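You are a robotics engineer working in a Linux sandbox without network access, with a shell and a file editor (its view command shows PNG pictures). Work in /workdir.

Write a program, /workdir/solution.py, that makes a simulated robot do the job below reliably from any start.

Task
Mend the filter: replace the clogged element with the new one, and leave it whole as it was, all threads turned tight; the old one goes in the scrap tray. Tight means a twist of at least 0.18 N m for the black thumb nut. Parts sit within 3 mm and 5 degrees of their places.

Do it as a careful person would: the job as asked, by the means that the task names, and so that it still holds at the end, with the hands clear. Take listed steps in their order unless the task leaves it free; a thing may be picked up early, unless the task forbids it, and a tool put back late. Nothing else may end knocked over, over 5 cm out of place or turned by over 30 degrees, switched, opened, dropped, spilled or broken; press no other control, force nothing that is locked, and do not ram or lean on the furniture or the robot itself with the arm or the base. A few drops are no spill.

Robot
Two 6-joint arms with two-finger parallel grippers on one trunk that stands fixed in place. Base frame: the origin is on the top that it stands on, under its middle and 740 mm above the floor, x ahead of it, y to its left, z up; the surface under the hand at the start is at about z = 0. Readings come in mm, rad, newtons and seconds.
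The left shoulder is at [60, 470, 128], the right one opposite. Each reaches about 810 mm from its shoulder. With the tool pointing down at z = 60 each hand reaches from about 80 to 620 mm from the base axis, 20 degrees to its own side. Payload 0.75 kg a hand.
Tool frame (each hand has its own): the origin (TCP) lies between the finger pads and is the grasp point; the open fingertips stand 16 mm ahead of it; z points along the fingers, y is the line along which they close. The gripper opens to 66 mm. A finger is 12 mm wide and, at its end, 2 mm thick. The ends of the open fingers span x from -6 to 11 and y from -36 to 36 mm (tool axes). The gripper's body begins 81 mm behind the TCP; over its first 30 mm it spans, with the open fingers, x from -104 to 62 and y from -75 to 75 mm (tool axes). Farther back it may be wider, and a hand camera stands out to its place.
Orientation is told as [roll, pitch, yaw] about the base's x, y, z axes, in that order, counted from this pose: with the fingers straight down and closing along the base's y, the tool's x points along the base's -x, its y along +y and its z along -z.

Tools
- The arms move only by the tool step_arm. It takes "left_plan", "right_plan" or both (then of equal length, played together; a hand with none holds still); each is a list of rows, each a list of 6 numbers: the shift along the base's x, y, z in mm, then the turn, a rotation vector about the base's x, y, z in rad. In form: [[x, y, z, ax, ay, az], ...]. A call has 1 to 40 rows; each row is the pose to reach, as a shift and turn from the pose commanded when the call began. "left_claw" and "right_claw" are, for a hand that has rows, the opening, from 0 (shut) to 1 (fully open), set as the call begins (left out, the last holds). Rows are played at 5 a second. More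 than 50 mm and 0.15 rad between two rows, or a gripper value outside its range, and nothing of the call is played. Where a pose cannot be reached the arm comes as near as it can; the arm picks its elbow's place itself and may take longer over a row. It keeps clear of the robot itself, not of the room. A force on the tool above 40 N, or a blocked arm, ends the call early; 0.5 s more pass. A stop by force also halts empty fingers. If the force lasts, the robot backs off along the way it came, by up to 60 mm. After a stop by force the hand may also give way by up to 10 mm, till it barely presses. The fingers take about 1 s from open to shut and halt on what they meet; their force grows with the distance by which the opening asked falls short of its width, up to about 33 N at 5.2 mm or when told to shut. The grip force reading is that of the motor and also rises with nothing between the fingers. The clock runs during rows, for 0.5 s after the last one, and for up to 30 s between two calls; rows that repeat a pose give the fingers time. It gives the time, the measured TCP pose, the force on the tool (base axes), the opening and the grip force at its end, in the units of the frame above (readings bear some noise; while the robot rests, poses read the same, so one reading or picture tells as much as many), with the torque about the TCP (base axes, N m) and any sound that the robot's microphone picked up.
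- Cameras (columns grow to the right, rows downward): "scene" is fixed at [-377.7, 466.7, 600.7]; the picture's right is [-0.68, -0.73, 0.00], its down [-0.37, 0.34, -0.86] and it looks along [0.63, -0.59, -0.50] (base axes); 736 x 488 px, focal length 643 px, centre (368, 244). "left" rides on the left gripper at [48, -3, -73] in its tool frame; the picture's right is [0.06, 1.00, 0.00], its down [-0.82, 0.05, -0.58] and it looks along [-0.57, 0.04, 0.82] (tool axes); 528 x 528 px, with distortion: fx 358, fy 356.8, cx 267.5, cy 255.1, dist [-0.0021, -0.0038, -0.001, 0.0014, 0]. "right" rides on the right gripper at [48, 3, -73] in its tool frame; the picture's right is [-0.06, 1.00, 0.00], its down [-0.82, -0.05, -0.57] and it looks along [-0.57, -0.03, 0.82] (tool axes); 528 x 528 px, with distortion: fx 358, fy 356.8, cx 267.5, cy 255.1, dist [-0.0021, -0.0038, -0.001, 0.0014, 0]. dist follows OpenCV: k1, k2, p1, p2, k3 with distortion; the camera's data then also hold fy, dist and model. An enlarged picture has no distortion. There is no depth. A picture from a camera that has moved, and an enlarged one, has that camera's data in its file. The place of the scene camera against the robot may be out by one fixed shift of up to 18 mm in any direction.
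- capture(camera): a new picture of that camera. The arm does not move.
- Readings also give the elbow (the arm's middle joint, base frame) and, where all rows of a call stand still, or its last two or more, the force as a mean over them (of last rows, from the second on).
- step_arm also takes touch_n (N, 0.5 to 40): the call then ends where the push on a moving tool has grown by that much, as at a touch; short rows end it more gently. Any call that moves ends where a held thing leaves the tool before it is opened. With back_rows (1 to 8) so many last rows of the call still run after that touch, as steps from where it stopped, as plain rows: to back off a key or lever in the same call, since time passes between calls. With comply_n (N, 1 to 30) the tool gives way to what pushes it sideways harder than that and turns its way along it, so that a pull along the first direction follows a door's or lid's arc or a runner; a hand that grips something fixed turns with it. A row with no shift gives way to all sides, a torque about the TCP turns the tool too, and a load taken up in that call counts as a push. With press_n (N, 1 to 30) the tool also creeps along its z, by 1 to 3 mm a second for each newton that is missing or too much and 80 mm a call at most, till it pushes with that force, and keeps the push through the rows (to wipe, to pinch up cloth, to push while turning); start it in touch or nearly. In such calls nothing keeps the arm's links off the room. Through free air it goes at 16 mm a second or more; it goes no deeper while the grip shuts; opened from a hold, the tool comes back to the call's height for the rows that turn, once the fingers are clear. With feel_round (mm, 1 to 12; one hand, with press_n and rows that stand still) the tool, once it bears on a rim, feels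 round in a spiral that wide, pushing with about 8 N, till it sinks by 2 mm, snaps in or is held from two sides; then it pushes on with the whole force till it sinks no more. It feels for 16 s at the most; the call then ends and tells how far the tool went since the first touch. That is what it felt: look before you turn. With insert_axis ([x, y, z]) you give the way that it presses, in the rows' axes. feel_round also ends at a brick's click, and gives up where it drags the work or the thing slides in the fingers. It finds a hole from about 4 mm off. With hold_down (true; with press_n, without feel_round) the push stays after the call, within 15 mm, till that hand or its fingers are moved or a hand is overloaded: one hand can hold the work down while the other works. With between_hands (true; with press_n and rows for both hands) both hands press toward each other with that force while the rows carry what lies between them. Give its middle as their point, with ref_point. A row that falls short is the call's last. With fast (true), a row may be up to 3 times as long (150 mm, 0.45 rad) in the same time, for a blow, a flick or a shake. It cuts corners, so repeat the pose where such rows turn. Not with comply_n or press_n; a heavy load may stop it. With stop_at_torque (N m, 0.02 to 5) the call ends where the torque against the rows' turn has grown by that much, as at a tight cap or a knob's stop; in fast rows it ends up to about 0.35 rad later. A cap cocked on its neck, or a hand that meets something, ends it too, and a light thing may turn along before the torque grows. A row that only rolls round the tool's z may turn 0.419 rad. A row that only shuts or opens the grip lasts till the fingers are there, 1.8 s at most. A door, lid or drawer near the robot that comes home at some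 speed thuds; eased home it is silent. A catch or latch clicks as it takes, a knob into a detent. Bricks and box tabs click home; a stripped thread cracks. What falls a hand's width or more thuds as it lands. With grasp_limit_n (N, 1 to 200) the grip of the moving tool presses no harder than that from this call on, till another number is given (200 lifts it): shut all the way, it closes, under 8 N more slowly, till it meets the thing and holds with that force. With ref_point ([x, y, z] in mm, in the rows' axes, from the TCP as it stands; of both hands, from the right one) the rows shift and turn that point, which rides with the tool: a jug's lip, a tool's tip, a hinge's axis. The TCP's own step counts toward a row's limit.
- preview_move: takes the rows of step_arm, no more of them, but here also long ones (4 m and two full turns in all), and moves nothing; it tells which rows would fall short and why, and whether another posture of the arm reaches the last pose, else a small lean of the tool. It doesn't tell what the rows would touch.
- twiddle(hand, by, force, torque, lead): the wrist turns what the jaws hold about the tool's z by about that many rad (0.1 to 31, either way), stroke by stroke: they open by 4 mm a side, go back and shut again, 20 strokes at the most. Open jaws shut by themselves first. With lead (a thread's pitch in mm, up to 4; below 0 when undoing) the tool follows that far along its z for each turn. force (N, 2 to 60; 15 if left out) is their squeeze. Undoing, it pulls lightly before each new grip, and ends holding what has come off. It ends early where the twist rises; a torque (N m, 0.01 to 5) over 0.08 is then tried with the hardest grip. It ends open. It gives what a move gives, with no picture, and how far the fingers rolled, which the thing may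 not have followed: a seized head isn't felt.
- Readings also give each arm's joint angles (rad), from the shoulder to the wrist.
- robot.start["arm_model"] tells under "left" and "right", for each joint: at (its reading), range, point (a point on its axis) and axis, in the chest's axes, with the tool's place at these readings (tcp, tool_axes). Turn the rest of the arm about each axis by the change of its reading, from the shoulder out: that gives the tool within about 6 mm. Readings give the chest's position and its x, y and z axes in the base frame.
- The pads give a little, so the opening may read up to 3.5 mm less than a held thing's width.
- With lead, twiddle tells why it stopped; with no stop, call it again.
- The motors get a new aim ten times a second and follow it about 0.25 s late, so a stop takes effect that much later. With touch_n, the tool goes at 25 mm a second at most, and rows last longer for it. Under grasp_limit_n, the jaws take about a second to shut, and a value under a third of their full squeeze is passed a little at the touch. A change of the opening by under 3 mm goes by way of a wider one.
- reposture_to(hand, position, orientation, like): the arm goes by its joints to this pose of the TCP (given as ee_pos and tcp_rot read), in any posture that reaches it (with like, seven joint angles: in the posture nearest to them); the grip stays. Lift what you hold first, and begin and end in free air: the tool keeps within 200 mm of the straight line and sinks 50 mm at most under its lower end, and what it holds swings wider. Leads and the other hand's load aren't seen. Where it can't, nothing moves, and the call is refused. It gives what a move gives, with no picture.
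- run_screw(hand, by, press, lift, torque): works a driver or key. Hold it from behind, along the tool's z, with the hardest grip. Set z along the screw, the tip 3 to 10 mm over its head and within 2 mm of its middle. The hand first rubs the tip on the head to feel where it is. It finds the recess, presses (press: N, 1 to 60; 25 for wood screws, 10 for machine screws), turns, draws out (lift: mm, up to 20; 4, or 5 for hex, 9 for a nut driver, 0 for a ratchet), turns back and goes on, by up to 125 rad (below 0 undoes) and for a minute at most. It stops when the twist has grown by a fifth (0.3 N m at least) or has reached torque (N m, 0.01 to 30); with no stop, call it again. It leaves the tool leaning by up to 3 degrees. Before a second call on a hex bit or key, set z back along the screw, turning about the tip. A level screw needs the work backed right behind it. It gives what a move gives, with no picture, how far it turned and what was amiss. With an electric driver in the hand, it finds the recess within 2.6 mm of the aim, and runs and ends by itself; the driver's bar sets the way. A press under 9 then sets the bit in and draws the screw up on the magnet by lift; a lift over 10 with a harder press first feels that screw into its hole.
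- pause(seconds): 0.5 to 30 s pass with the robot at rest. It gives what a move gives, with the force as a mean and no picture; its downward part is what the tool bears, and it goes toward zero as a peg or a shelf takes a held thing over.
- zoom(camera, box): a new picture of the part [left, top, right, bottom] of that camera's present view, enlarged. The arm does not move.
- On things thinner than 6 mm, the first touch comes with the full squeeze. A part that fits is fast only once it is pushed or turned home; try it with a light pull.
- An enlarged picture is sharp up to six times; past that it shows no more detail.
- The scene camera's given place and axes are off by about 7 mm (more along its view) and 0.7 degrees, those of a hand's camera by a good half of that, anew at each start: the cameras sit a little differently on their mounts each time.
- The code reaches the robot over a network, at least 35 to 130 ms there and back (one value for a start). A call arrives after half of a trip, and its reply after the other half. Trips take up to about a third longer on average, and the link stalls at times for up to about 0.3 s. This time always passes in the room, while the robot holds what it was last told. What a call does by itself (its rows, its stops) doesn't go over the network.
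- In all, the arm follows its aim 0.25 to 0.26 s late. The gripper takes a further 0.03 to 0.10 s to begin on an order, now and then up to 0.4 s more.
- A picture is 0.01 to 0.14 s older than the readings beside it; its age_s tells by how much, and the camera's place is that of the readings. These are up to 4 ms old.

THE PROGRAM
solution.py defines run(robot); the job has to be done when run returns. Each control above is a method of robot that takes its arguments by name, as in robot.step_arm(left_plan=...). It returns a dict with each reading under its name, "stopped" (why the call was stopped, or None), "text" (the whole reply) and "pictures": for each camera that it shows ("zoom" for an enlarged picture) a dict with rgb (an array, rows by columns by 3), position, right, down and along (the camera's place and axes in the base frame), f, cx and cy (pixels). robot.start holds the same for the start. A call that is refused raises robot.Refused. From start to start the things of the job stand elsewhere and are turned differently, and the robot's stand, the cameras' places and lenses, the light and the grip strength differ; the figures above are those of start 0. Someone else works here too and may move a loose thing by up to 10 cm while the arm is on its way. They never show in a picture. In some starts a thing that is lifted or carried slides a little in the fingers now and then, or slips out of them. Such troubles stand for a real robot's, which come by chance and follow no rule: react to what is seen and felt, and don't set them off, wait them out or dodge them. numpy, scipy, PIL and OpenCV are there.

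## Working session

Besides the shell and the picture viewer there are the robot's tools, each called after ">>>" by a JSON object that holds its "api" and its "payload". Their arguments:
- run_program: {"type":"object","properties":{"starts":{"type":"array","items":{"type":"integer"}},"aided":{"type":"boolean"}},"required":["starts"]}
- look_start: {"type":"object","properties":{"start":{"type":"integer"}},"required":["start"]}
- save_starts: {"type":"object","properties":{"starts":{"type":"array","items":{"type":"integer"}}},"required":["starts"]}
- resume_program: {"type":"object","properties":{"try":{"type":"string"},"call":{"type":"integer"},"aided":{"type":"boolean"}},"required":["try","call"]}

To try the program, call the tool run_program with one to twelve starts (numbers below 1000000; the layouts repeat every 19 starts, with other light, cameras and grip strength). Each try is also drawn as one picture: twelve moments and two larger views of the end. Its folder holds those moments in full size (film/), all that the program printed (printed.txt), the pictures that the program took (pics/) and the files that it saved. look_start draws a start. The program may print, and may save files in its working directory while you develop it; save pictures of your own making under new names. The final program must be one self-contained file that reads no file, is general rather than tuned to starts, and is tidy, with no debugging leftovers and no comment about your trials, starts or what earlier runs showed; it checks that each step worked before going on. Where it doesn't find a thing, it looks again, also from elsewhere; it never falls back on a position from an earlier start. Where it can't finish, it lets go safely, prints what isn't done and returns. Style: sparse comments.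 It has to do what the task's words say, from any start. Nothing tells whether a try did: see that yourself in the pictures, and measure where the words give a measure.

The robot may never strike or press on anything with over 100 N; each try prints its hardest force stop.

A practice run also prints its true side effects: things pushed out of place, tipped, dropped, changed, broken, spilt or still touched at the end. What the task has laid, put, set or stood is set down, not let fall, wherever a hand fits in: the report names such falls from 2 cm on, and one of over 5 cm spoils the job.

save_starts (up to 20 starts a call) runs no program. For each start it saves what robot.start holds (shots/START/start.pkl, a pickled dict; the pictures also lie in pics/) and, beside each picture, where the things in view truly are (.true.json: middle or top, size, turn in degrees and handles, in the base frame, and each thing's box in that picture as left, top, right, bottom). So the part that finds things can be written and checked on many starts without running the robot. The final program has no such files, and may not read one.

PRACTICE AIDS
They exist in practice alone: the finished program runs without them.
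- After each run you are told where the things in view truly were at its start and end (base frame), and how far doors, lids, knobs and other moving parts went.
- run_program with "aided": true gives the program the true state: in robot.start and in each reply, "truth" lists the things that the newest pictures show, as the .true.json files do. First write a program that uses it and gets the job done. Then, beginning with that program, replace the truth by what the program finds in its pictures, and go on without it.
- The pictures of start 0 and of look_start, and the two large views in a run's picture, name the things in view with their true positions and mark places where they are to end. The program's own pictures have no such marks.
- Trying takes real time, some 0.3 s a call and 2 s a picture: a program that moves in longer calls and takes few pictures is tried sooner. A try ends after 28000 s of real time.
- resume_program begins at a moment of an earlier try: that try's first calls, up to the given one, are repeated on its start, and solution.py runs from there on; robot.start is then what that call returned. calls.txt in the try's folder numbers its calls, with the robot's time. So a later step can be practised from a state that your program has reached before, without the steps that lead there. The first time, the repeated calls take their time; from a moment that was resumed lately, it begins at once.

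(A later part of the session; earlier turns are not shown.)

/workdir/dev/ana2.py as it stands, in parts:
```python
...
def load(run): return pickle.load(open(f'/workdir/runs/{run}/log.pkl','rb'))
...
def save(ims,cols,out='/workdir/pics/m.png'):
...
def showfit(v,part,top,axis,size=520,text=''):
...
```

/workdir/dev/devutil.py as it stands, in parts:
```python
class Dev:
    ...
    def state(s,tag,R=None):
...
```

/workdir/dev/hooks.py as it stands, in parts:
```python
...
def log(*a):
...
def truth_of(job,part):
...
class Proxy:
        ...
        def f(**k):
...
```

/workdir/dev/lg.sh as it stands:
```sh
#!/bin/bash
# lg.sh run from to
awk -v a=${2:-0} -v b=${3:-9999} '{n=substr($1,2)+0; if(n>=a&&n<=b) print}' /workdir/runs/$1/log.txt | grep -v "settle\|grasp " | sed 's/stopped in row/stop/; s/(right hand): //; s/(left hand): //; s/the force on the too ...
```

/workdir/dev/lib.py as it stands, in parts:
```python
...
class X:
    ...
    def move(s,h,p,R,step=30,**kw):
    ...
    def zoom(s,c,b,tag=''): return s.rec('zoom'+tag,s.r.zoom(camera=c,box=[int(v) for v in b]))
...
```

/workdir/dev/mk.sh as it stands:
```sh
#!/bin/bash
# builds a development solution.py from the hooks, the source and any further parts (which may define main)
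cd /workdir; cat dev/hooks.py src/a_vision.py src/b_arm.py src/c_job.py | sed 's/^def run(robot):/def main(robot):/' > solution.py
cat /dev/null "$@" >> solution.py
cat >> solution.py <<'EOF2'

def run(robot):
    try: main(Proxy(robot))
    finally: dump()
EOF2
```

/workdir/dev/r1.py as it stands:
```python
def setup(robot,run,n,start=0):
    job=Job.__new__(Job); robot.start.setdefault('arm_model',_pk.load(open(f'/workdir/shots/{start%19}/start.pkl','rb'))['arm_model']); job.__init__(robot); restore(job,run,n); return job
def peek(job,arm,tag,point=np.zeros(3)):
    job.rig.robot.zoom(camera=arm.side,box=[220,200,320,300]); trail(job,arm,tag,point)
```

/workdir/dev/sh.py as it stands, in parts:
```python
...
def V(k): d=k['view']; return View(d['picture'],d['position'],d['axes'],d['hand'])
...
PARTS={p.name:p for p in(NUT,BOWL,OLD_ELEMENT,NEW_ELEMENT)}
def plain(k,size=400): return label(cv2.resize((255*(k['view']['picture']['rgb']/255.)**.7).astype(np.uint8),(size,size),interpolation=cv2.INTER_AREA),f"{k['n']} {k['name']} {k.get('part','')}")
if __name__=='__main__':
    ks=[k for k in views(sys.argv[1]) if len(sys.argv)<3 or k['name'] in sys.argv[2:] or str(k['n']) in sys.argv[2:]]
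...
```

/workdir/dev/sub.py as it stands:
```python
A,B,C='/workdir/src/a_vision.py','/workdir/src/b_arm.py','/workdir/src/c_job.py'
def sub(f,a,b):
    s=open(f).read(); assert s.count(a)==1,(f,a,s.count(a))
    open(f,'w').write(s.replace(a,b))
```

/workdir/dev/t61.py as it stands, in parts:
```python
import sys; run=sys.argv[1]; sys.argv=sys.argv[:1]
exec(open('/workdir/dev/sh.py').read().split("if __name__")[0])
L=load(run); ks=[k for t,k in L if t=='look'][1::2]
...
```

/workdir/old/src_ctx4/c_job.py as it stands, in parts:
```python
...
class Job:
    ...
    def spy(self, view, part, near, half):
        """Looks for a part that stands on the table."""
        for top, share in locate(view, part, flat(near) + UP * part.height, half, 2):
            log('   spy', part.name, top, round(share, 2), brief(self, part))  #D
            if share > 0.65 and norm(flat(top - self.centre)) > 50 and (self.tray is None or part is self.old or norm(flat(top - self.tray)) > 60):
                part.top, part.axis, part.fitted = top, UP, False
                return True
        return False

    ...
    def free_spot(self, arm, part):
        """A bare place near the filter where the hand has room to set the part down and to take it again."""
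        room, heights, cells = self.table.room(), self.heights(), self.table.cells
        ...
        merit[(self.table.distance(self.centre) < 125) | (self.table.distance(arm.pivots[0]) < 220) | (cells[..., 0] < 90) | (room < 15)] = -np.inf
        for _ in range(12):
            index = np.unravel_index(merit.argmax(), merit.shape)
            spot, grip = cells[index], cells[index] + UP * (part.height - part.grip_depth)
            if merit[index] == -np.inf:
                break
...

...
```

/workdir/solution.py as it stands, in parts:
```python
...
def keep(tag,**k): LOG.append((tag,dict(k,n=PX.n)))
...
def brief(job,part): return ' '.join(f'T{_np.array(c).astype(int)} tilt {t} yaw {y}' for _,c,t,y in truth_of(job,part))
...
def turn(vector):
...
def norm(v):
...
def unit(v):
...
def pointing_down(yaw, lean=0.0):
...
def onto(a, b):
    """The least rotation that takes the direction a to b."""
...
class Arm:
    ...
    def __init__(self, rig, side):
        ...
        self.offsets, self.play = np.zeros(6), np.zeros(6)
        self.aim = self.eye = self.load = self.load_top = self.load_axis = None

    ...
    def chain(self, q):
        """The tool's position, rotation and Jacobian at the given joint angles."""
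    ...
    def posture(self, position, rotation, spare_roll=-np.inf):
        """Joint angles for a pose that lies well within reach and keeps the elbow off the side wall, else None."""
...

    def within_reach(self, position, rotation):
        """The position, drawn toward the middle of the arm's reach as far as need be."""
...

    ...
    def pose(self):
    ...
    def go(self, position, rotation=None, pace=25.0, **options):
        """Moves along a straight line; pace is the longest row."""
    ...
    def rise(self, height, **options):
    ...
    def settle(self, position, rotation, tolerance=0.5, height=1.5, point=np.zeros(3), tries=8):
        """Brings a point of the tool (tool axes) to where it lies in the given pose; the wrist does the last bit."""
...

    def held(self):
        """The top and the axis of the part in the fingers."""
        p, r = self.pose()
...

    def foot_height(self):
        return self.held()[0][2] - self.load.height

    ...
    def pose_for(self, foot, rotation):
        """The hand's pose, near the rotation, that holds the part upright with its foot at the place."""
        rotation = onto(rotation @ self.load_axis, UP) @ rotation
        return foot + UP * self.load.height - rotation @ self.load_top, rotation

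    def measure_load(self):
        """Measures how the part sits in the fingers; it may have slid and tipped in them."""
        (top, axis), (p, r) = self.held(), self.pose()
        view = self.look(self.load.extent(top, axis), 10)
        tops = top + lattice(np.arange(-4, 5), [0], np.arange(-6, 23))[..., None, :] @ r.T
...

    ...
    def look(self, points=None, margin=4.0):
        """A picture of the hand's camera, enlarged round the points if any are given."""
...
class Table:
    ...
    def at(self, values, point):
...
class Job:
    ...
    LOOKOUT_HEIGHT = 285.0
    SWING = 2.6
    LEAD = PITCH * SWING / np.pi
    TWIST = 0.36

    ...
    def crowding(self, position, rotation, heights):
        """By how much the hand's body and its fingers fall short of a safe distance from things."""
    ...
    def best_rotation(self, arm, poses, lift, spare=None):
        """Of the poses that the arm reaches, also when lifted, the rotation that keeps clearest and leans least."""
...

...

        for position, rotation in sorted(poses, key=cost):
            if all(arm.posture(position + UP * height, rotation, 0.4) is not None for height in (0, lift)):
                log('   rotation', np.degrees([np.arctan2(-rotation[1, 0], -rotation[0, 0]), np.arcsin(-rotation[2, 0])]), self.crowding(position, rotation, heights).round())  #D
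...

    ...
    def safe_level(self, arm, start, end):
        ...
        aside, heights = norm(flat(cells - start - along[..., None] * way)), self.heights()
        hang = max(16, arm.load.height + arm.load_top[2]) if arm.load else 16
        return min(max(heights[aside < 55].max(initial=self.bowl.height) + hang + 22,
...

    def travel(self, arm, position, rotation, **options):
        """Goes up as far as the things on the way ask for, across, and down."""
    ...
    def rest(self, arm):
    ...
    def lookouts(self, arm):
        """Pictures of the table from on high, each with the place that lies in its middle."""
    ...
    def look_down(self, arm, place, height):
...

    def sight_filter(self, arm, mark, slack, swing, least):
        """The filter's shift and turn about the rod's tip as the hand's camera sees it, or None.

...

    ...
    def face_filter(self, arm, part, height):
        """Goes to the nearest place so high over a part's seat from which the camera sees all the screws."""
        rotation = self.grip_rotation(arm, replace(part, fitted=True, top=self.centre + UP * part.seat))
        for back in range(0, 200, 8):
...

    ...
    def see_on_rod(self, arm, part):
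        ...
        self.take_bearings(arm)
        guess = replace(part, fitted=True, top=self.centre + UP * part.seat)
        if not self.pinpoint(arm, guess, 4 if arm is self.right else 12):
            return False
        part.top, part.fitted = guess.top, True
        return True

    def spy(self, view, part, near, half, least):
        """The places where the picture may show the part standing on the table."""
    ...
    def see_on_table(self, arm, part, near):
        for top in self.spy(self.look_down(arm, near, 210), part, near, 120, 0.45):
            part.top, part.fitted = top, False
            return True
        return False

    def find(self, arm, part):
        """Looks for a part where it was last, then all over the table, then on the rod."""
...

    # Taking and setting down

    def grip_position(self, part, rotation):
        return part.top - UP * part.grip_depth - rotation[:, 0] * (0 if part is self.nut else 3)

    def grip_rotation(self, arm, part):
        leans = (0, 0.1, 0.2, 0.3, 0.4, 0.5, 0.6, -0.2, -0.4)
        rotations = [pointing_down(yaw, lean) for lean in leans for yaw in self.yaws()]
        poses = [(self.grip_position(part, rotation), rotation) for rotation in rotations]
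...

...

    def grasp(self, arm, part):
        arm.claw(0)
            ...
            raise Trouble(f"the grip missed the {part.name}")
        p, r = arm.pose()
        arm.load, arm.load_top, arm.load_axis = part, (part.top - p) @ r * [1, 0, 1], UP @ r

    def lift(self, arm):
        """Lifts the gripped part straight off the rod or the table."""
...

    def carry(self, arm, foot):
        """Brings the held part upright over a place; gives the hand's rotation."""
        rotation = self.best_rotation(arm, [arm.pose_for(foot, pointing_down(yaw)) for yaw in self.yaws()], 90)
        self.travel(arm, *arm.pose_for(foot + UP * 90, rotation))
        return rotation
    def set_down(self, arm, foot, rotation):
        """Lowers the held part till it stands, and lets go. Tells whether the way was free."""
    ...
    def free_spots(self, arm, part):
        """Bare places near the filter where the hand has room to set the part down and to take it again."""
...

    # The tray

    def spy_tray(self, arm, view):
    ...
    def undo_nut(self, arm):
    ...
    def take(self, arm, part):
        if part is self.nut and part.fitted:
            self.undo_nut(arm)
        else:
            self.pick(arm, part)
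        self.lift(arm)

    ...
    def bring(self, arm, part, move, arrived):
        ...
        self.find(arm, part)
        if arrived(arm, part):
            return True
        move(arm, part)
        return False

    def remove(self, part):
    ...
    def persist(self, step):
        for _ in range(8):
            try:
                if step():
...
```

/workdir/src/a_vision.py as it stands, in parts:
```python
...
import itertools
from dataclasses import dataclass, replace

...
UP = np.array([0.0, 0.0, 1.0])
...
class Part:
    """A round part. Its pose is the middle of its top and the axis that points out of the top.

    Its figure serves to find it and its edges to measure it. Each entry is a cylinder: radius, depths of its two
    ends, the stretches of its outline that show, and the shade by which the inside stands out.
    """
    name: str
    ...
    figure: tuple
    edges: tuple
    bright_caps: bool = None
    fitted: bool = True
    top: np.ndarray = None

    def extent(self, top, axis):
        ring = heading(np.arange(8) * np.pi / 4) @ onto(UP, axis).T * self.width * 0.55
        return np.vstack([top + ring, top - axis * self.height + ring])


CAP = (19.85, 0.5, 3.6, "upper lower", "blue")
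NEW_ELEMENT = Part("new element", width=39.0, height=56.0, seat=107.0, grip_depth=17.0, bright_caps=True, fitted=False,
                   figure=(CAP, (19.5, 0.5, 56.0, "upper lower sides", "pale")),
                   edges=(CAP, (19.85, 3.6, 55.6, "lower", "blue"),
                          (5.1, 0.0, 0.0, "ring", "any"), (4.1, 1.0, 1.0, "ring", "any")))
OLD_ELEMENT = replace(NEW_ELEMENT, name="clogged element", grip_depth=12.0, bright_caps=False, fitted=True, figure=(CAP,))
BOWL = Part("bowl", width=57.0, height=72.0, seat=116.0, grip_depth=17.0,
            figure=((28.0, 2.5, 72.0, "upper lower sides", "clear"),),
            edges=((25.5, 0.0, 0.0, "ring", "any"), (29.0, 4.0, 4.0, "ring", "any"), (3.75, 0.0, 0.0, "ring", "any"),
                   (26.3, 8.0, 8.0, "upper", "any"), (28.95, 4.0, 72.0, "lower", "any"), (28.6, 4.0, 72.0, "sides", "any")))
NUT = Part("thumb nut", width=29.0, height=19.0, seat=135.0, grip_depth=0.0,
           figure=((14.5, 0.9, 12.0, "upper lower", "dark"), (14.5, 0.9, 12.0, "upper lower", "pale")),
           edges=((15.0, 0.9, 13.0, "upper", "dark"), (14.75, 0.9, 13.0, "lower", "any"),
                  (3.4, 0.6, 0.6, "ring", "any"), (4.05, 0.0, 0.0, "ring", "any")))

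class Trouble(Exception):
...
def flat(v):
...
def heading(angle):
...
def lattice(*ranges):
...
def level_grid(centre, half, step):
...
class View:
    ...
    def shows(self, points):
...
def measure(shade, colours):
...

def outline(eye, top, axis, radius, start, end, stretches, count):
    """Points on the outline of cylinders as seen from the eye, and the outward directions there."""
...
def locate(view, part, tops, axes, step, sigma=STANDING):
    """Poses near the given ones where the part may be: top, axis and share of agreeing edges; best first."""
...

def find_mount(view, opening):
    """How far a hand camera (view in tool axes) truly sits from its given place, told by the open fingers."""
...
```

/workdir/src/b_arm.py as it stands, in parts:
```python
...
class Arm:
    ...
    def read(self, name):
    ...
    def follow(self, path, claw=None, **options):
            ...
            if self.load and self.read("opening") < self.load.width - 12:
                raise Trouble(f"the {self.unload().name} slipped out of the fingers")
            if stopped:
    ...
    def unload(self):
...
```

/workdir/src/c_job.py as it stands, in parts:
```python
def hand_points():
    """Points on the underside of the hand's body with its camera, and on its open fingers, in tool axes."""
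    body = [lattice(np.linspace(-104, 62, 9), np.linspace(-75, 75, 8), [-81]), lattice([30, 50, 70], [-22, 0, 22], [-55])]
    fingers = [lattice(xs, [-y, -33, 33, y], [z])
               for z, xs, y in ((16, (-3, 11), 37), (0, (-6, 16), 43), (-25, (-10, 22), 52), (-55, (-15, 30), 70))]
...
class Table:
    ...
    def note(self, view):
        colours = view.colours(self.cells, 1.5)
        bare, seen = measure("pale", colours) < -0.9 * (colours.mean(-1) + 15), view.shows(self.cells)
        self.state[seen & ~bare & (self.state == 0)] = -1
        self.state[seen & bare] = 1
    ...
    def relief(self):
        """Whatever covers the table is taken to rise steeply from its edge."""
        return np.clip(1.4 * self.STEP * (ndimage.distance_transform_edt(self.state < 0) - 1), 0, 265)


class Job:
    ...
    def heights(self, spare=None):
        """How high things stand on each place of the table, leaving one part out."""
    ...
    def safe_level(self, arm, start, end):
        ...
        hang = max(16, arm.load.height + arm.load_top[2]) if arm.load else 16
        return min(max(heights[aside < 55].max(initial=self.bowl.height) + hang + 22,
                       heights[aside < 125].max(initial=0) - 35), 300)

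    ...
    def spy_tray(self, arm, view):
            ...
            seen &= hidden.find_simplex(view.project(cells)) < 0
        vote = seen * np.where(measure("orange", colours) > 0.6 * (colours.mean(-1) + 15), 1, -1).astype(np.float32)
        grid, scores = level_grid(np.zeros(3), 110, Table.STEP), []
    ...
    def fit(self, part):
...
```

View /workdir/pics/m.png

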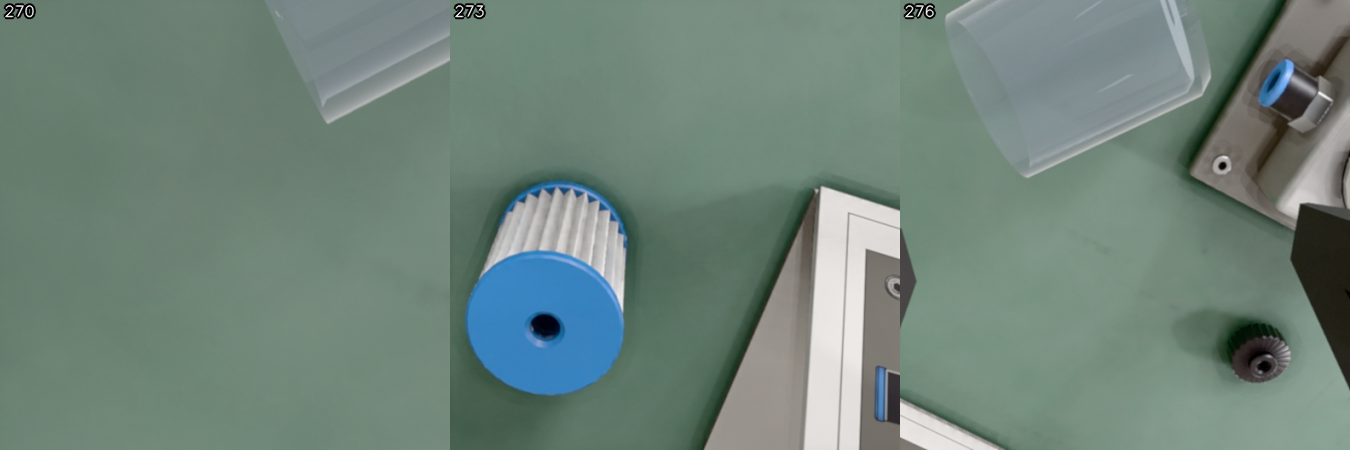

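```bash
cd /workdir; python3 - <<'EOT'
exec(open('/workdir/dev/sub.py').read())
# ---- vision
sub(A,"from dataclasses import dataclass, replace","from dataclasses import dataclass, field, replace")
sub(A,'''    Its figure serves to find it and its edges to measure it. Each entry is a cylinder: radius, depths of its two
    ends, the stretches of its outline that show, and the shade by which the inside stands out.
''','''    Its figure serves to find it, its edges to measure it, and its fallen edges to measure it when it is not upright.
    Each entry is a cylinder: radius, depths of its two ends, the stretches of its outline that show, and the shade
    by which the inside stands out.
''')
sub(A,'''    edges: tuple
    bright_caps: bool = None
    fitted: bool = True
    top: np.ndarray = None

''','''    edges: tuple
    fallen_edges: tuple
    reversible: bool = False
    bright_caps: bool = None
    fitted: bool = True
    fell: bool = False
    top: np.ndarray = None
    axis: np.ndarray = field(default_factory=UP.copy)

    def middle(self):
        return self.top - self.axis * self.height / 2

    def upright(self):
        return self.axis[2] > 0.9

    def lying(self):
        return abs(self.axis[2]) < 0.5

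''')
sub(A,'''NEW_ELEMENT = Part("new element", width=39.0, height=56.0, seat=107.0, grip_depth=17.0, bright_caps=True, fitted=False,
                   figure=(CAP, (19.5, 0.5, 56.0, "upper lower sides", "pale")),
                   edges=(CAP, (19.85, 3.6, 55.6, "lower", "blue"),
                          (5.1, 0.0, 0.0, "ring", "any"), (4.1, 1.0, 1.0, "ring", "any")))
''','''BOWL_EDGES = ((25.5, 0.0, 0.0, "ring", "any"), (29.0, 4.0, 4.0, "ring", "any"), (3.75, 0.0, 0.0, "ring", "any"),
              (26.3, 8.0, 8.0, "upper", "any"), (28.95, 4.0, 72.0, "lower", "any"), (28.6, 4.0, 72.0, "sides", "any"))
NEW_ELEMENT = Part("new element", width=39.0, height=56.0, seat=107.0, grip_depth=17.0,
                   figure=(CAP, (19.5, 0.5, 56.0, "upper lower sides", "pale")),
                   edges=(CAP, (19.85, 3.6, 55.6, "lower", "blue"),
                          (5.1, 0.0, 0.0, "ring", "any"), (4.1, 1.0, 1.0, "ring", "any")),
                   fallen_edges=(CAP, (19.85, 52.4, 55.6, "upper lower", "blue"), (19.2, 4.0, 52.0, "sides", "any")),
                   reversible=True, bright_caps=True, fitted=False)
''')
sub(A,'''            figure=((28.0, 2.5, 72.0, "upper lower sides", "clear"),),
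            edges=((25.5, 0.0, 0.0, "ring", "any"), (29.0, 4.0, 4.0, "ring", "any"), (3.75, 0.0, 0.0, "ring", "any"),
                   (26.3, 8.0, 8.0, "upper", "any"), (28.95, 4.0, 72.0, "lower", "any"), (28.6, 4.0, 72.0, "sides", "any")))
''','''            figure=((28.0, 2.5, 72.0, "upper lower sides", "clear"),), edges=BOWL_EDGES, fallen_edges=BOWL_EDGES)
''')
sub(A,'''(3.4, 0.6, 0.6, "ring", "any"), (4.05, 0.0, 0.0, "ring", "any")))''','''(3.4, 0.6, 0.6, "ring", "any"), (4.05, 0.0, 0.0, "ring", "any")),
           fallen_edges=((14.9, 0.9, 13.0, "upper lower sides", "dark"), (7.0, 13.0, 19.0, "lower", "any"),
                         (3.4, 18.4, 18.4, "ring", "any")))''')
sub(A,'''def find_mount(''','''def locate_fallen(view, part, middle, slack):
    """Poses in which a part may have come to rest near a place: upright, upside down or on its side; best first."""
    step, yaws = slack / 10, np.arange(24) * np.pi / 24
    grid = level_grid(flat(middle), slack, step)[..., None, :]
    fits = locate(view, part, grid + UP * part.height, UP, step)
    fallen = replace(part, edges=part.fallen_edges, figure=part.fallen_edges, bright_caps=None)
    for axes in (heading(yaws), -heading(yaws)):
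        tops = grid + UP * part.width / 2 + axes * part.height / 2
        fits += locate(view, fallen, tops, axes, step, (2, 2, 2, 0.02, 0.02, 0.08))
    if not part.reversible:
        fits += locate(view, fallen, grid, -UP, step)
    return sorted(fits, key=lambda fit: -fit[2])


def find_mount(''')
# ---- arm
sub(B,'''                raise Trouble(f"the {self.unload().name} slipped out of the fingers")''','''                self.load.fell = True
                raise Trouble(f"the {self.unload().name} slipped out of the fingers")''')
# ---- job
sub(C,'''    body = [lattice(np.linspace(-104, 62, 9), np.linspace(-75, 75, 8), [-81]), lattice([30, 50, 70], [-22, 0, 22], [-55])]''','''    body = [lattice(np.linspace(-104, 62, 9), np.linspace(-75, 75, 8), [-81]),
            lattice([30, 50, 70], [-22, 0, 22], [-55]), lattice([-45, 0, 45], [-45, 0, 45], [-120, -160])]''')
sub(C,'''        """Whatever covers the table is taken to rise steeply from its edge."""
        return np.clip(1.4 * self.STEP * (ndimage.distance_transform_edt(self.state < 0) - 1), 0, 265)
''','''        """Whatever covers the table is taken to rise steeply from its front edge, and sheer from its sides."""
        return np.clip(1.4 * self.STEP * (ndimage.distance_transform_edt(self.state < 0, (1, 6)) - 1), 0, 265)

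    def lumps(self, view, part):
        """Places where the picture shows something of about the part's size, the likeliest first."""
        cells, size = self.cells + UP * part.width / 2, (part.width + part.height) / 2 / self.STEP
        colours = view.colours(cells, 1.0)
        covered = view.shows(cells) * 1.0 * ~(is_mat(colours) | is_tray(colours))
        score = ndimage.gaussian_filter(covered, size / 4) - ndimage.gaussian_filter(covered, size * 0.7)
        peaks = (score == ndimage.maximum_filter(score, int(size))) & (score > 0.3)
        log('   lumps', [(c, round(s, 2)) for c, s in zip(cells[peaks], score[peaks])])  #D
        return cells[peaks][np.argsort(-score[peaks])]
''')
sub(C,'''        colours = view.colours(self.cells, 1.5)
        bare, seen = measure("pale", colours) < -0.9 * (colours.mean(-1) + 15), view.shows(self.cells)
''','''        bare, seen = is_mat(view.colours(self.cells, 1.5)), view.shows(self.cells)
''')
sub(C,'''np.where(measure("orange", colours) > 0.6 * (colours.mean(-1) + 15), 1, -1)''','''np.where(is_tray(colours), 1, -1)''')
sub(A,'''def outline(''','''def is_mat(colours):
    return measure("pale", colours) < -0.9 * (colours.mean(-1) + 15)


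def is_tray(colours):
    return measure("orange", colours) > 0.6 * (colours.mean(-1) + 15)


def outline(''')
sub(C,'''        return min(max(heights[aside < 55].max(initial=self.bowl.height) + hang + 22,
                       heights[aside < 125].max(initial=0) - 35), 300)''','''        return np.clip(max(heights[aside < 55].max() + hang + 22, heights[aside < 125].max() - 35), 165, 300)''')
EOT
```

```text
(no output)
```

```bash
cd /workdir; python3 - <<'EOT'
exec(open('/workdir/dev/sub.py').read())
sub(B,"self.aim = self.eye = self.load = self.load_top = self.load_axis = None","self.aim = self.eye = self.load = self.load_top = self.load_axis = self.load_height = None")
sub(B,'''    def held(self):
        """The top and the axis of the part in the fingers."""''','''    def hold(self, part, up=UP):
        """Takes note of the gripped part, which is to be set down with the given direction upward."""
        p, r = self.pose()
        self.load, self.load_height = part, part.height if abs(up @ part.axis) > 0.7 else part.width
        self.load_top, self.load_axis = (part.middle() + up * self.load_height / 2 - p) @ r * [1, 0, 1], up @ r

    def held(self):
        """The top and the upward direction of the part in the fingers."""''')
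sub(B,"return self.held()[0][2] - self.load.height","return self.held()[0][2] - self.load_height")
sub(B,"return foot + UP * self.load.height - rotation @ self.load_top, rotation","return foot + UP * self.load_height - rotation @ self.load_top, rotation")
sub(B,'''        (top, axis), (p, r) = self.held(), self.pose()
        view = self.look(self.load''','''        if self.load.fell:
            return False
        (top, axis), (p, r) = self.held(), self.pose()
        view = self.look(self.load''')
sub(C,"hang = max(16, arm.load.height + arm.load_top[2])","hang = max(16, arm.load_height + arm.load_top[2])")
sub(C,'''        p, r = arm.pose()
        arm.load, arm.load_top, arm.load_axis = part, (part.top - p) @ r * [1, 0, 1], UP @ r
''','''        arm.hold(part)
''')
sub(C,"    def grasp(self, arm, part):","    def grasp(self, arm, part, up=UP):")
sub(C,"        arm.hold(part)\n","        arm.hold(part, up)\n")
sub(C,"guess = replace(part, fitted=True, top=self.centre + UP * part.seat)\n        if not self.pinpoint","guess = self.on_seat(part)\n        if not self.pinpoint")
sub(C,"self.grip_rotation(arm, replace(part, fitted=True, top=self.centre + UP * part.seat))","self.grip_rotation(arm, self.on_seat(part))")
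sub(C,'''    def sight_filter(''','''    def on_seat(self, part):
        return replace(part, fitted=True, top=self.centre + UP * part.seat, axis=UP)

    def sight_filter(''')
sub(C,"        part.top, part.fitted = guess.top, True\n","        part.top, part.axis, part.fitted = guess.top, UP, True\n")
sub(C,"            part.top, part.fitted = top, False\n","            part.top, part.axis, part.fitted = top, UP, False\n")
s=open(C).read()
i,j=s.index("    def find(self, arm, part):"),s.index("    # Taking and setting down")
s=s[:i]+'''    def find_standing(self, arm, part):
        if part.top is not None and self.see_on_table(arm, part, part.top):
            return True
        log('! searching', part.name, brief(self, part))  #D
        return any(self.see_on_table(arm, part, top)
                   for view, middle in self.lookouts(arm) for top in self.spy(view, part, middle, 240, 0.35))

    def make_out(self, arm, part, middle, slack):
        """Measures from near by how a part that fell has come to rest."""
        reach = np.hypot(part.width, part.height) / 2
        view = arm.look(middle + reach * np.vstack([np.eye(3), -np.eye(3)]), slack)
        fits = locate_fallen(view, part, middle, slack)
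        keep('view', name='fallen', view=view.__dict__, part=part.name, middle=middle, slack=slack, truth=self.rig.robot.truth)  #D
        log('!  make out', part.name, [(t - a * part.height / 2, a * 10, round(s, 2)) for t, a, s in fits[:1]], [round(s, 2) for t, a, s in fits if a @ fits[0][1] < .7][:1], brief(self, part))  #D
        if not fits or fits[0][2] < 0.6:
            return False
        part.top, part.axis, part.fitted = *fits[0][:2], False
        return True

    def find_fallen(self, arm, part):
        known = [other.top for other in self.parts if other is not part and other.top is not None]
        views = (view for view, _ in self.lookouts(arm))
        for view in views if part.top is None else itertools.chain([self.look_down(arm, part.top, 250)], views):
            for place in self.table.lumps(view, part):
                if self.table.at(self.heights(part), place) < 60 and norm(flat(place - known)).min() > 20:
                    known.append(place)
                    self.look_down(arm, place, 180)
                    if self.make_out(arm, part, place, 20):
                        return True
        return False

    def find(self, arm, part):
        """Looks for a part where it was last, then all over the table, then on the rod."""
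        near_rod = part.top is not None and norm(flat(part.top - self.centre)) < 20
        found = (near_rod and self.see_on_rod(arm, part) or not part.fell and self.find_standing(arm, part)
                 or self.find_fallen(arm, part) or self.see_on_rod(arm, part))
        part.fell = found and not part.upright()
        if not found:
            raise Trouble(f"the {part.name} was not found")

'''+s[j:]
s=s.replace('''    def grip_position(self, part, rotation):
''','''    def grip_position(self, part, rotation):
        if not part.upright():
            return part.middle() + rotation[:, 2] / rotation[2, 2] * max(0, 21 - part.middle()[2])
''')
s=s.replace('''    def carry(self, arm, foot):
        """Brings the held part upright over a place; gives the hand's rotation."""
        rotation = self.best_rotation(arm, [arm.pose_for(foot, pointing_down(yaw)) for yaw in self.yaws()], 90)
''','''    def setting_poses(self, arm, foot):
        return [arm.pose_for(foot, pointing_down(yaw)) for yaw in self.yaws()]

    def carry(self, arm, foot, poses=None):
        """Brings the held part upright over a place; gives the hand's rotation."""
        rotation = self.best_rotation(arm, poses or self.setting_poses(arm, foot), 90)
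''')
s=s.replace('''    # The tray
''','''    # Parts that fell

    def clear_poses(self, arm, poses, spare=None):
        heights = self.heights(spare)
        return [pose for pose in poses if self.crowding(*pose, heights) < 14 and arm.reaches(*pose, 90)]

    def fallen_grips(self, part, leans):
        """Hand poses across a fallen part, for leans with the hand heading toward its top and heading away from it."""
        yaws = [np.arctan2(part.axis[1], part.axis[0])] if part.lying() else self.yaws()
        rotations = [pointing_down(yaw + flip, lean) for yaw in yaws for flip, some in zip((0, np.pi), leans)
                     for lean in some]
        return [(self.grip_position(part, rotation), rotation) for rotation in rotations]

    def tipping_grips(self, arm, part):
        """Grips from which a quarter turn of the hand brings a fallen part nearer to upright."""
        return self.clear_poses(arm, self.fallen_grips(part, ([-0.6], [np.pi / 2 - 0.6])), part)

    def pick_fallen(self, arm, part):
        tipping = self.tipping_grips(arm, part) if part is not self.old else []
        rotation = self.best_rotation(arm, tipping or self.fallen_grips(part, [self.LEANS] * 2), 60, part)
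        self.travel(arm, self.grip_position(part, rotation) - 75 * rotation[:, 2], rotation, claw=66)
        axis = part.axis
        if not self.make_out(arm, part, part.middle(), 12) or part.axis @ axis < 0.9:
            raise Trouble(f"the {part.name} no longer lies as it did")
        if part.lying():
            rotation = onto(unit(flat(axis)), unit(flat(part.axis))) @ rotation
        position = self.grip_position(part, rotation)
        arm.settle(position - 60 * rotation[:, 2], rotation, 1.2, 4)
        if arm.go(position - 2 * rotation[:, 2], rotation, pace=8, touch_n=20):
            arm.go(position - 75 * rotation[:, 2])
            raise Trouble(f"the fingers did not get round the {part.name}")
        arm.settle(position, rotation, 1.2)
        self.grasp(arm, part, unit(flat(-rotation[:, 2])) if tipping else UP)

    def turn_up(self, arm, part):
        """Moves a fallen part to a spot with room to go on, a quarter turn nearer to upright if it can be gripped so."""
        self.pick_fallen(arm, part)
        own_axis = part.axis @ arm.pose()[1]
        self.lift(arm)
        for spot in self.free_spots(arm, part):
            poses = []
            for position, rotation in self.clear_poses(arm, self.setting_poses(arm, spot)):
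                axis = rotation @ own_axis
                laid = replace(part, axis=axis, top=spot + UP * arm.load_height / 2 + axis * part.height / 2)
                if not laid.lying() or self.tipping_grips(arm, laid):
                    poses.append((position, rotation))
            if poses and self.set_down(arm, spot, self.carry(arm, spot, poses)):
                return
        raise Trouble(f"there is no room to turn the {part.name} over")

    # The tray
''')
open(C,'w').write(s)
sub(C,'''        leans = (0, 0.1, 0.2, 0.3, 0.4, 0.5, 0.6, -0.2, -0.4)
        rotations = [pointing_down(yaw, lean) for lean in leans for yaw in self.yaws()]''','''        rotations = [pointing_down(yaw, lean) for lean in self.LEANS for yaw in self.yaws()]''')
sub(C,"    SWING = 2.6\n","    LEANS = (0, 0.1, 0.2, 0.3, 0.4, 0.5, 0.6, -0.2, -0.4)\n    SWING = 2.6\n")
sub(C,"            if all(arm.posture(position + UP * height, rotation, 0.4) is not None for height in (0, lift)):","            if arm.reaches(position, rotation, lift):")
sub(B,"    def within_reach(",'''    def reaches(self, position, rotation, lift):
        return all(self.posture(position + UP * height, rotation, 0.4) is not None for height in (0, lift))

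    def within_reach(''')
sub(C,'''            self.undo_nut(arm)
        else:''','''            self.undo_nut(arm)
        elif part.fell:
            self.pick_fallen(arm, part)
        else:''')
sub(C,'''        if arrived(arm, part):
            return True
        move(arm, part)
        return False''','''        if part.fell and part is not self.old:
            self.turn_up(arm, part)
        elif arrived(arm, part):
            return True
        else:
            move(arm, part)
        return False''')
sub(C,"        for _ in range(8):\n            try:","        for _ in range(12):\n            try:")
EOT
cat > dev/drop.py <<'EOT'
def inject(job,part,height,tilt,seed):
    """the next time that this part is about to be set down or lined up, it is dropped"""
    rng=np.random.default_rng(seed); arm=job.left if part is job.old else job.right
    job.find(arm,part); job.take(arm,part)
    spots=list(itertools.islice(job.free_spots(arm,part),3)); spot=spots[rng.integers(len(spots))]; rot=job.carry(arm,spot)
    p,r=arm.pose_for(spot+UP*height,rot); arm.go(p,turn(heading(rng.uniform(0,6.3))*tilt)@r)
    job.rig.step(**{arm.side+'_plan':[[0]*6]*6,arm.side+'_claw':1.}); part.fell=True; arm.unload(); arm.rise(20)
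    job.rig.robot.zoom(camera='scene',box=[100,50,700,448]); log('! dropped',part.name,brief(job,part))
def main(robot):
    run,n,start=RUN
    job=setup(robot,run,n,start)
    for a in(job.left,job.right): a.load_height=None
    for i,(name,height,tilt) in enumerate(DROPS):
        part=getattr(job,name); inject(job,part,height,tilt,start+i)
        ok=job.persist(lambda: job.remove(part)); log('! result',ok,part.name,brief(job,part),'t',job.rig.state['t'])
        if not ok: break
EOT
cat > dev/cfg.py <<'EOT'
RUN=('028_start64',113,64); DROPS=[('bowl',40,.7),('new',40,.7),('bowl',100,.1)]
EOT
dev/mk.sh dev/r1.py dev/drop.py dev/cfg.py; python3 -m py_compile solution.py
```

```text
(no output)
```

>>> {"api": "resume_program", "payload": {"try": "028_start64", "call": 113, "aided": true}}

```text
start 64: the program ran to its end; ended at 462 s after 161 calls; force stops 12, the hardest at 47 N; side effects: none; picture: runs/031_start64/film.png
truly, at the start (base frame, mm): element middle [129.0, -159.0, 28.0], turned 80.0 degrees; clear filter bowl middle [155.0, -60.0, 80.0], turned -90.0 degrees; black thumb nut middle [155.0, -60.0, 126.0], turned -90.0 degrees; clogged element middle [155.0, -60.0, 79.0], turned -90.0 degrees; scrap tray top [116.0, 133.0, 4.0], turned -90.0 degrees; filter leaflet middle [469.0, -97.0, 133.0], turned -106.0 degrees; scrap tray middle [116.0, 133.0, 18.0], turned -90.0 degrees
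truly, at the end (base frame, mm): element middle [129.0, -159.0, 28.0], turned 80.0 degrees; clear filter bowl middle [234.0, -367.0, 29.0], turned 3.0 degrees; black thumb nut middle [215.0, -73.0, 10.0], turned -41.0 degrees; clogged element middle [155.0, -60.0, 79.0], turned -90.0 degrees; scrap tray top [116.0, 133.0, 4.0], turned -90.0 degrees; small yellow-capped cup middle [361.0, 510.0, 79.0], turned 169.0 degrees; medium yellow-capped cup middle [333.0, 575.0, 84.0], turned 95.0 degrees; scrap tray middle [116.0, 133.0, 18.0], turned -90.0 degrees; filter leaflet middle [431.0, -24.0, 133.0], turned -116.0 degrees
s stopped on its way.
[171] !  make out bowl [357.1 -179.7 25.1] [5.0 8.6 0.7] 0.44 0.41 T[ 234 -367   29] tilt 90 yaw 3.0
[174] !  make out bowl   T[ 234 -367   29] tilt 90 yaw 3.0
[176] ! trouble the right arm was stopped on its way
Looking again: the right arm was stopped on its way.
[183] !  make out bowl [267.8 -129.6 28.6] [-8.7 5.0 0.0] 0.55 0.39 T[ 234 -367   29] tilt 90 yaw 3.0
[186] !  make out bowl [382.6 -184.0 32.7] [4.6 8.9 0.4] 0.42 0.39 T[ 234 -367   29] tilt 90 yaw 3.0
[189] !  make out bowl   T[ 234 -367   29] tilt 90 yaw 3.0
[191] ! trouble the right arm was stopped on its way
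Looking again: the right arm was stopped on its way.
[198] !  make out bowl [285.2 -144.8 28.6] [-2.8 -9.6 -0.6] 0.49 0.39 T[ 234 -367   29] tilt 90 yaw 3.0
[201] !  make out bowl   T[ 234 -367   29] tilt 90 yaw 3.0
[203] ! trouble the right arm was stopped on its way
Looking again: the right arm was stopped on its way.
[210] !  make out bowl [295.6 -143.7 32.7] [-9.1 4.0 -0.7] 0.49 0.40 T[ 234 -367   29] tilt 90 yaw 3.0
[213] !  make out bowl   T[ 234 -367   29] tilt 90 yaw 3.0
[215] ! trouble the right arm was stopped on its way
Looking again: the right arm was stopped on its way.
[222] !  make out bowl [289.5 -146.6 22.7] [-3.9 -9.2 0.3] 0.39 0.39 T[ 234 -367   29] tilt 90 yaw 3.0
[225] !  make out bowl   T[ 234 -367   29] tilt 90 yaw 3.0
[227] ! trouble the right arm was stopped on its way
Looking again: the right arm was stopped on its way.
[234] !  make out bowl [299.1 -151.0 28.7] [-4.1 -9.1 -0.2] 0.42 0.30 T[ 234 -367   29] tilt 90 yaw 3.0
[237] !  make out bowl   T[ 234 -367   29] tilt 90 yaw 3.0
[239] ! trouble the right arm was stopped on its way
Looking again: the right arm was stopped on its way.
[246] !  make out bowl   T[ 234 -367   29] tilt 90 yaw 3.0
[248] ! trouble the right arm was stopped on its way
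Looking again: the right arm was stopped on its way.
[255] !  make out bowl [299.9 -133.6 30.3] [-9.2 3.9 -0.7] 0.47 0.43 T[ 234 -367   29] tilt 90 yaw 3.0
[258] !  make out bowl   T[ 234 -367   29] tilt 90 yaw 3.0
[260] ! trouble the right arm was stopped on its way
Looking again: the right arm was stopped on its way.
[267] !  make out bowl [299.4 -133.9 32.0] [-9.2 3.9 -0.7] 0.47 0.38 T[ 234 -367   29] tilt 90 yaw 3.0
[270] !  make out bowl   T[ 234 -367   29] tilt 90 yaw 3.0
[272] ! trouble the right arm was stopped on its way
Looking again: the right arm was stopped on its way.
[274] ! result False bowl T[ 234 -367   29] tilt 90 yaw 3.0 t 462.10
```

```bash
cd /workdir; dev/lg.sh 031_start64 113 165 | grep -v ">> step_arm {.*} -> None\|reposture" | cut -c1-230 | head -30; python3 dev/moved.py 031 | head -8
```

```text
[115] spy bowl [198.9 -234.7 75.8] 0.86 0.72 0.00 T[ 199 -244 36] tilt 0 yaw -90.0
[115] rotation [1.5 -0.0] 0.00
[118] pinpoint bowl [199.9 -235.1 74.8] 0.93 T[ 199 -244 36] tilt 0 yaw -90.0
[120] pinpoint bowl [200.1 -234.9 74.4] 0.85 T[ 199 -244 36] tilt 0 yaw -90.0
[123] spot [200.0 -235.0 0.0] 60.00 0.00
[123] spot [235.0 -255.0 0.0] 62.00 0.00
[123] spot [300.0 -5.0 0.0] 60.00 0.00
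[123] rotation [1.5 0.1] 0.00
[130] ! dropped bowl T[ 234 -367 29] tilt 90 yaw 3.0
[133] lumps [125.0 -130.0 28.5] 0.52 [240.0 -365.0 28.5] 0.59 [340.0 -245.0 28.5] 0.37 [345.0 -345.0 28.5] 0.30 [675.0 -345.0 28.5] 0.33
[136] ! make out bowl [237.8 -361.7 30.3] [0.8 -10.0 0.3] 0.47 0.45 T[ 234 -367 29] tilt 90 yaw 3.0
[139] ! make out bowl [140.9 -139.7 40.6] [0.4 0.0 -10.0] 0.47 0.47 T[ 234 -367 29] tilt 90 yaw 3.0
[142] ! make out bowl [356.1 -243.5 29.1] [-2.6 -9.6 -0.7] 0.62 0.41 T[ 234 -367 29] tilt 90 yaw 3.0
[142] rotation [75.0 -0.0] 47.00
[144] >> step_arm {'right_claw': 1.0} -> stop 5 the force on the tool passed its limit at 40 N (the readings are 
[145] ! trouble the right arm was stopped on its way
[150] lumps [260.0 -135.0 28.5] 0.53 [360.0 -250.0 28.5] 0.38 [440.0 -390.0 28.5] 0.36 [675.0 -405.0 28.5] 0.31 [700.0 180.0 28.5] 0.39
[153] ! make out bowl [374.6 -249.3 24.3] [-2.4 -9.7 -0.5] 0.59 0.44 T[ 234 -367 29] tilt 90 yaw 3.0
[156] ! make out bowl [420.6 -410.2 29.6] [-8.7 -5.0 0.0] 0.18 0.10 T[ 234 -367 29] tilt 90 yaw 3.0
[157] >> step_arm {} -> stop 13 the force on the tool passed its limit at 40 N (the readings ar 
[158] ! trouble the right arm was stopped on its way
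[162] lumps [285.0 -130.0 28.5] 0.41 [345.0 -245.0 28.5] 0.40 [385.0 -185.0 28.5] 0.36 [435.0 -395.0 28.5] 0.37 [460.0 -100.0 28.5] 0.37 [650.0 105.0 28.5] 0.30 [700.0 16
[163] >> step_arm {} -> stop 8 the force on the tool passed its limit at 47 N (the readings are 
[164] ! trouble the right arm was stopped on its way
031_start64 black thumb nut 160 161 [ 256. -154.   10.] -> [ 214. -125.   10.] tilt 0 hands [array([257., 351., 285.]), array([ 309., -296.,  247.])]
031_start64 filter leaflet 160 161 [475. -97. 133.] -> [385. -55. 141.] tilt 5 hands [array([257., 351., 285.]), array([ 309., -296.,  247.])]
031_start64 black thumb nut 162 163 [ 214. -125.   10.] -> [215. -73.  10.] tilt 0 hands [array([257., 352., 285.]), array([ 292., -224.,  235.])]
031_start64 filter leaflet 162 163 [385. -55. 141.] -> [370.   2. 149.] tilt 12 hands [array([257., 352., 285.]), array([ 292., -224.,  235.])]
031_start64 filter leaflet 166 167 [371.   1. 149.] -> [394. -16. 133.] tilt 0 hands [array([257., 352., 286.]), array([ 308., -293.,  246.])]
031_start64 filter leaflet 168 169 [394. -16. 133.] -> [407.  -7. 133.] tilt 0 hands [array([257., 352., 286.]), array([ 302., -218.,  180.])]
031_start64 filter leaflet 171 172 [407.  -6. 133.] -> [416. -10. 133.] tilt 0 hands [array([257., 352., 286.]), array([ 393., -391.,  175.])]
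031_start64 filter leaflet 186 187 [421. -13. 133.] -> [431. -24. 133.] tilt 0 hands [array([257., 352., 287.]), array([ 395., -394.,  178.])]
```

View /workdir/runs/031_start64/film.png

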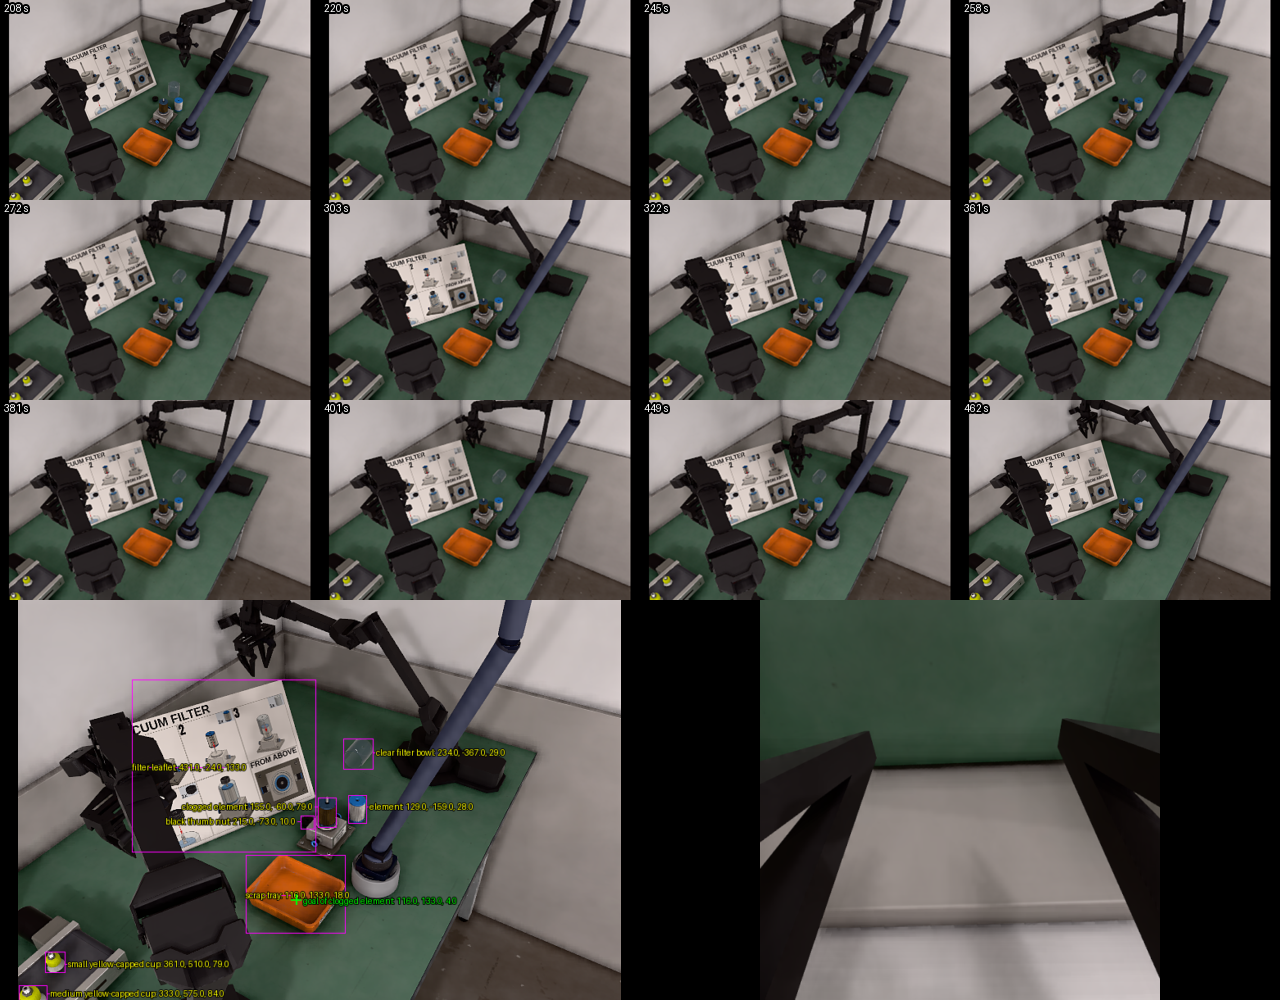

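```bash
cd /workdir; cat > dev/t62.py <<'EOT'
import sys; args=sys.argv[1:]; sys.argv=sys.argv[:1]
exec(open('/workdir/dev/sh.py').read().split("if __name__")[0])
ims=[]
for a in args:
    run,ns=a.split(':')
    for k in views(run,'fallen'):
        if not ns or str(k['n']) in ns.split(','):
            v,part=V(k),PARTS[k['part']]; t0=time.time(); f=locate_fallen(v,part,k['middle'],k['slack'])
            print(run,k['n'],round(time.time()-t0,1),[(np.round(t-a*part.height/2).astype(int).tolist(),np.round(a,1).tolist(),round(float(s),2)) for t,a,s in f[:3]])
            if f: ims.append(showfit(v,part if f[0][1][2]>.9 else replace(part,edges=part.fallen_edges),*f[0][:2],520,f"{k['n']} {f[0][2]:.2f}"))
            ims.append(plain(k,520))
save(ims,min(len(ims),4) if len(ims)>2 else 2)
EOT
python3 dev/t62.py 031_start64:136
```

```text
031_start64 136 1.9 [([238, -362, 30], [0.1, -1.0, 0.0], 0.47), ([243, -362, 30], [-1.0, -0.1, -0.1], 0.45), ([236, -362, 31], [0.1, -1.0, 0.0], 0.4)]
```

View /workdir/pics/m.png

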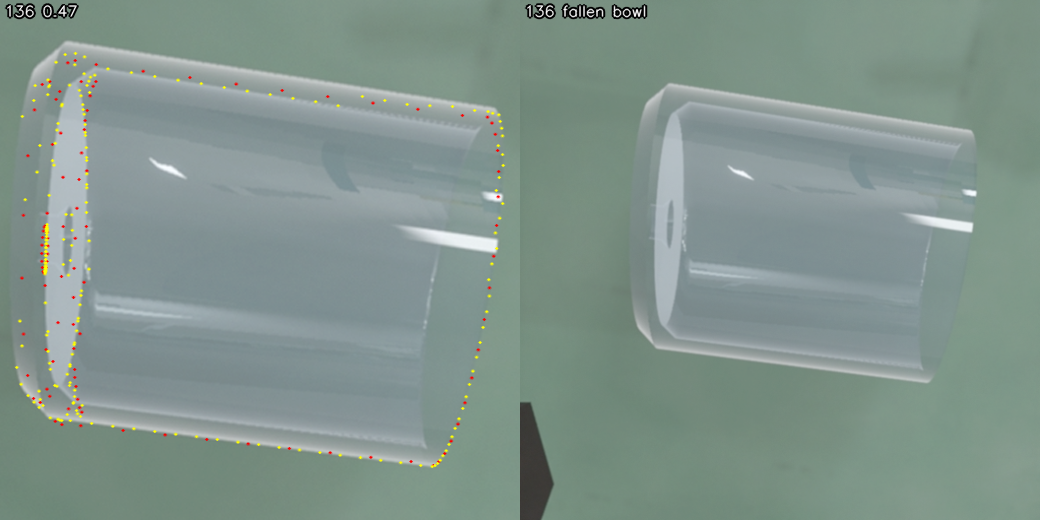

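```bash
cd /workdir; cat > dev/data.py <<'EOT'
def main(robot):
    run,n,start=RUN
    job=setup(robot,run,n,start); arm=job.right
    for a in(job.left,job.right): a.load_height=None
    for i,(name,height,tilt) in enumerate(DROPS):
        part=getattr(job,name); inject(job,part,height,tilt,start+i)
        c=truth_of(job,part)
        if not c: job.look_down(arm,part.top,280); c=truth_of(job,part)
        if not c: continue
        c=np.array(c[0][1]); part.top=c+UP*20
        if not 100<c[0]<380: continue
        reach=np.hypot(part.width,part.height)/2
        for yaw,h in((None,180),(-.8,180),(1.2,150)):
            if yaw is None: job.look_down(arm,c,h)
            else:
                r=pointing_down(yaw); job.travel(arm,arm.within_reach(flat(c)+40*r[:,0]+UP*h,r),r)
            view=arm.look(c+reach*np.vstack([np.eye(3),-np.eye(3)]),20)
            keep('view',name='fallen',view=view.__dict__,part=part.name,middle=c+np.random.uniform(-5,5,3),slack=20,truth=PX.truth)
EOT
cat > dev/cfg.py <<'EOT'
RUN=('028_start65',118,65); DROPS=[('bowl',25,.8),('new',25,.8),('nut',30,1.0)]
EOT
dev/mk.sh dev/r1.py dev/drop.py dev/data.py dev/cfg.py
```

```text
(no output)
```

>>> {"api": "resume_program", "payload": {"try": "028_start65", "call": 118, "aided": true}}

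```text
start 65: the program ran to its end; ended at 350 s after 79 calls; force stops 0; side effects: none; picture: runs/032_start65/film.png
truly, at the start (base frame, mm): element middle [230.0, -185.0, 28.0], turned -32.0 degrees; clear filter bowl middle [205.0, -10.0, 80.0], turned -90.0 degrees; black thumb nut middle [205.0, -10.0, 126.0], turned -90.0 degrees; clogged element middle [205.0, -10.0, 79.0], turned -90.0 degrees; scrap tray top [274.0, 211.0, 4.0], turned -77.0 degrees; scrap tray middle [274.0, 211.0, 18.0], turned -77.0 degrees; filter leaflet middle [493.0, 46.0, 133.0], turned -90.0 degrees
truly, at the end (base frame, mm): element middle [311.0, -90.0, 20.0], turned -105.0 degrees; clear filter bowl middle [334.0, -263.0, 36.0], turned -90.0 degrees; black thumb nut middle [86.0, -145.0, 10.0], turned -179.0 degrees; clogged element middle [205.0, -10.0, 79.0], turned -90.0 degrees; scrap tray top [274.0, 211.0, 4.0], turned -77.0 degrees; scrap tray middle [274.0, 211.0, 18.0], turned -77.0 degrees; filter leaflet middle [493.0, 46.0, 133.0], turned -90.0 degrees
[136] ! dropped bowl T[ 334 -263   36] tilt 0 yaw -90.0
[165] ! dropped new element T[311 -90  20] tilt 90 yaw -105.0
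[197] ! dropped thumb nut T[  86 -145   10] tilt 0 yaw -179.0
```

```bash
cd /workdir; cat > dev/cfg.py <<'EOT'
RUN=('028_start124',126,124); DROPS=[('bowl',60,.5),('new',25,.8),('nut',100,.6)]
EOT
dev/mk.sh dev/r1.py dev/drop.py dev/data.py dev/cfg.py
```

```text
(no output)
```

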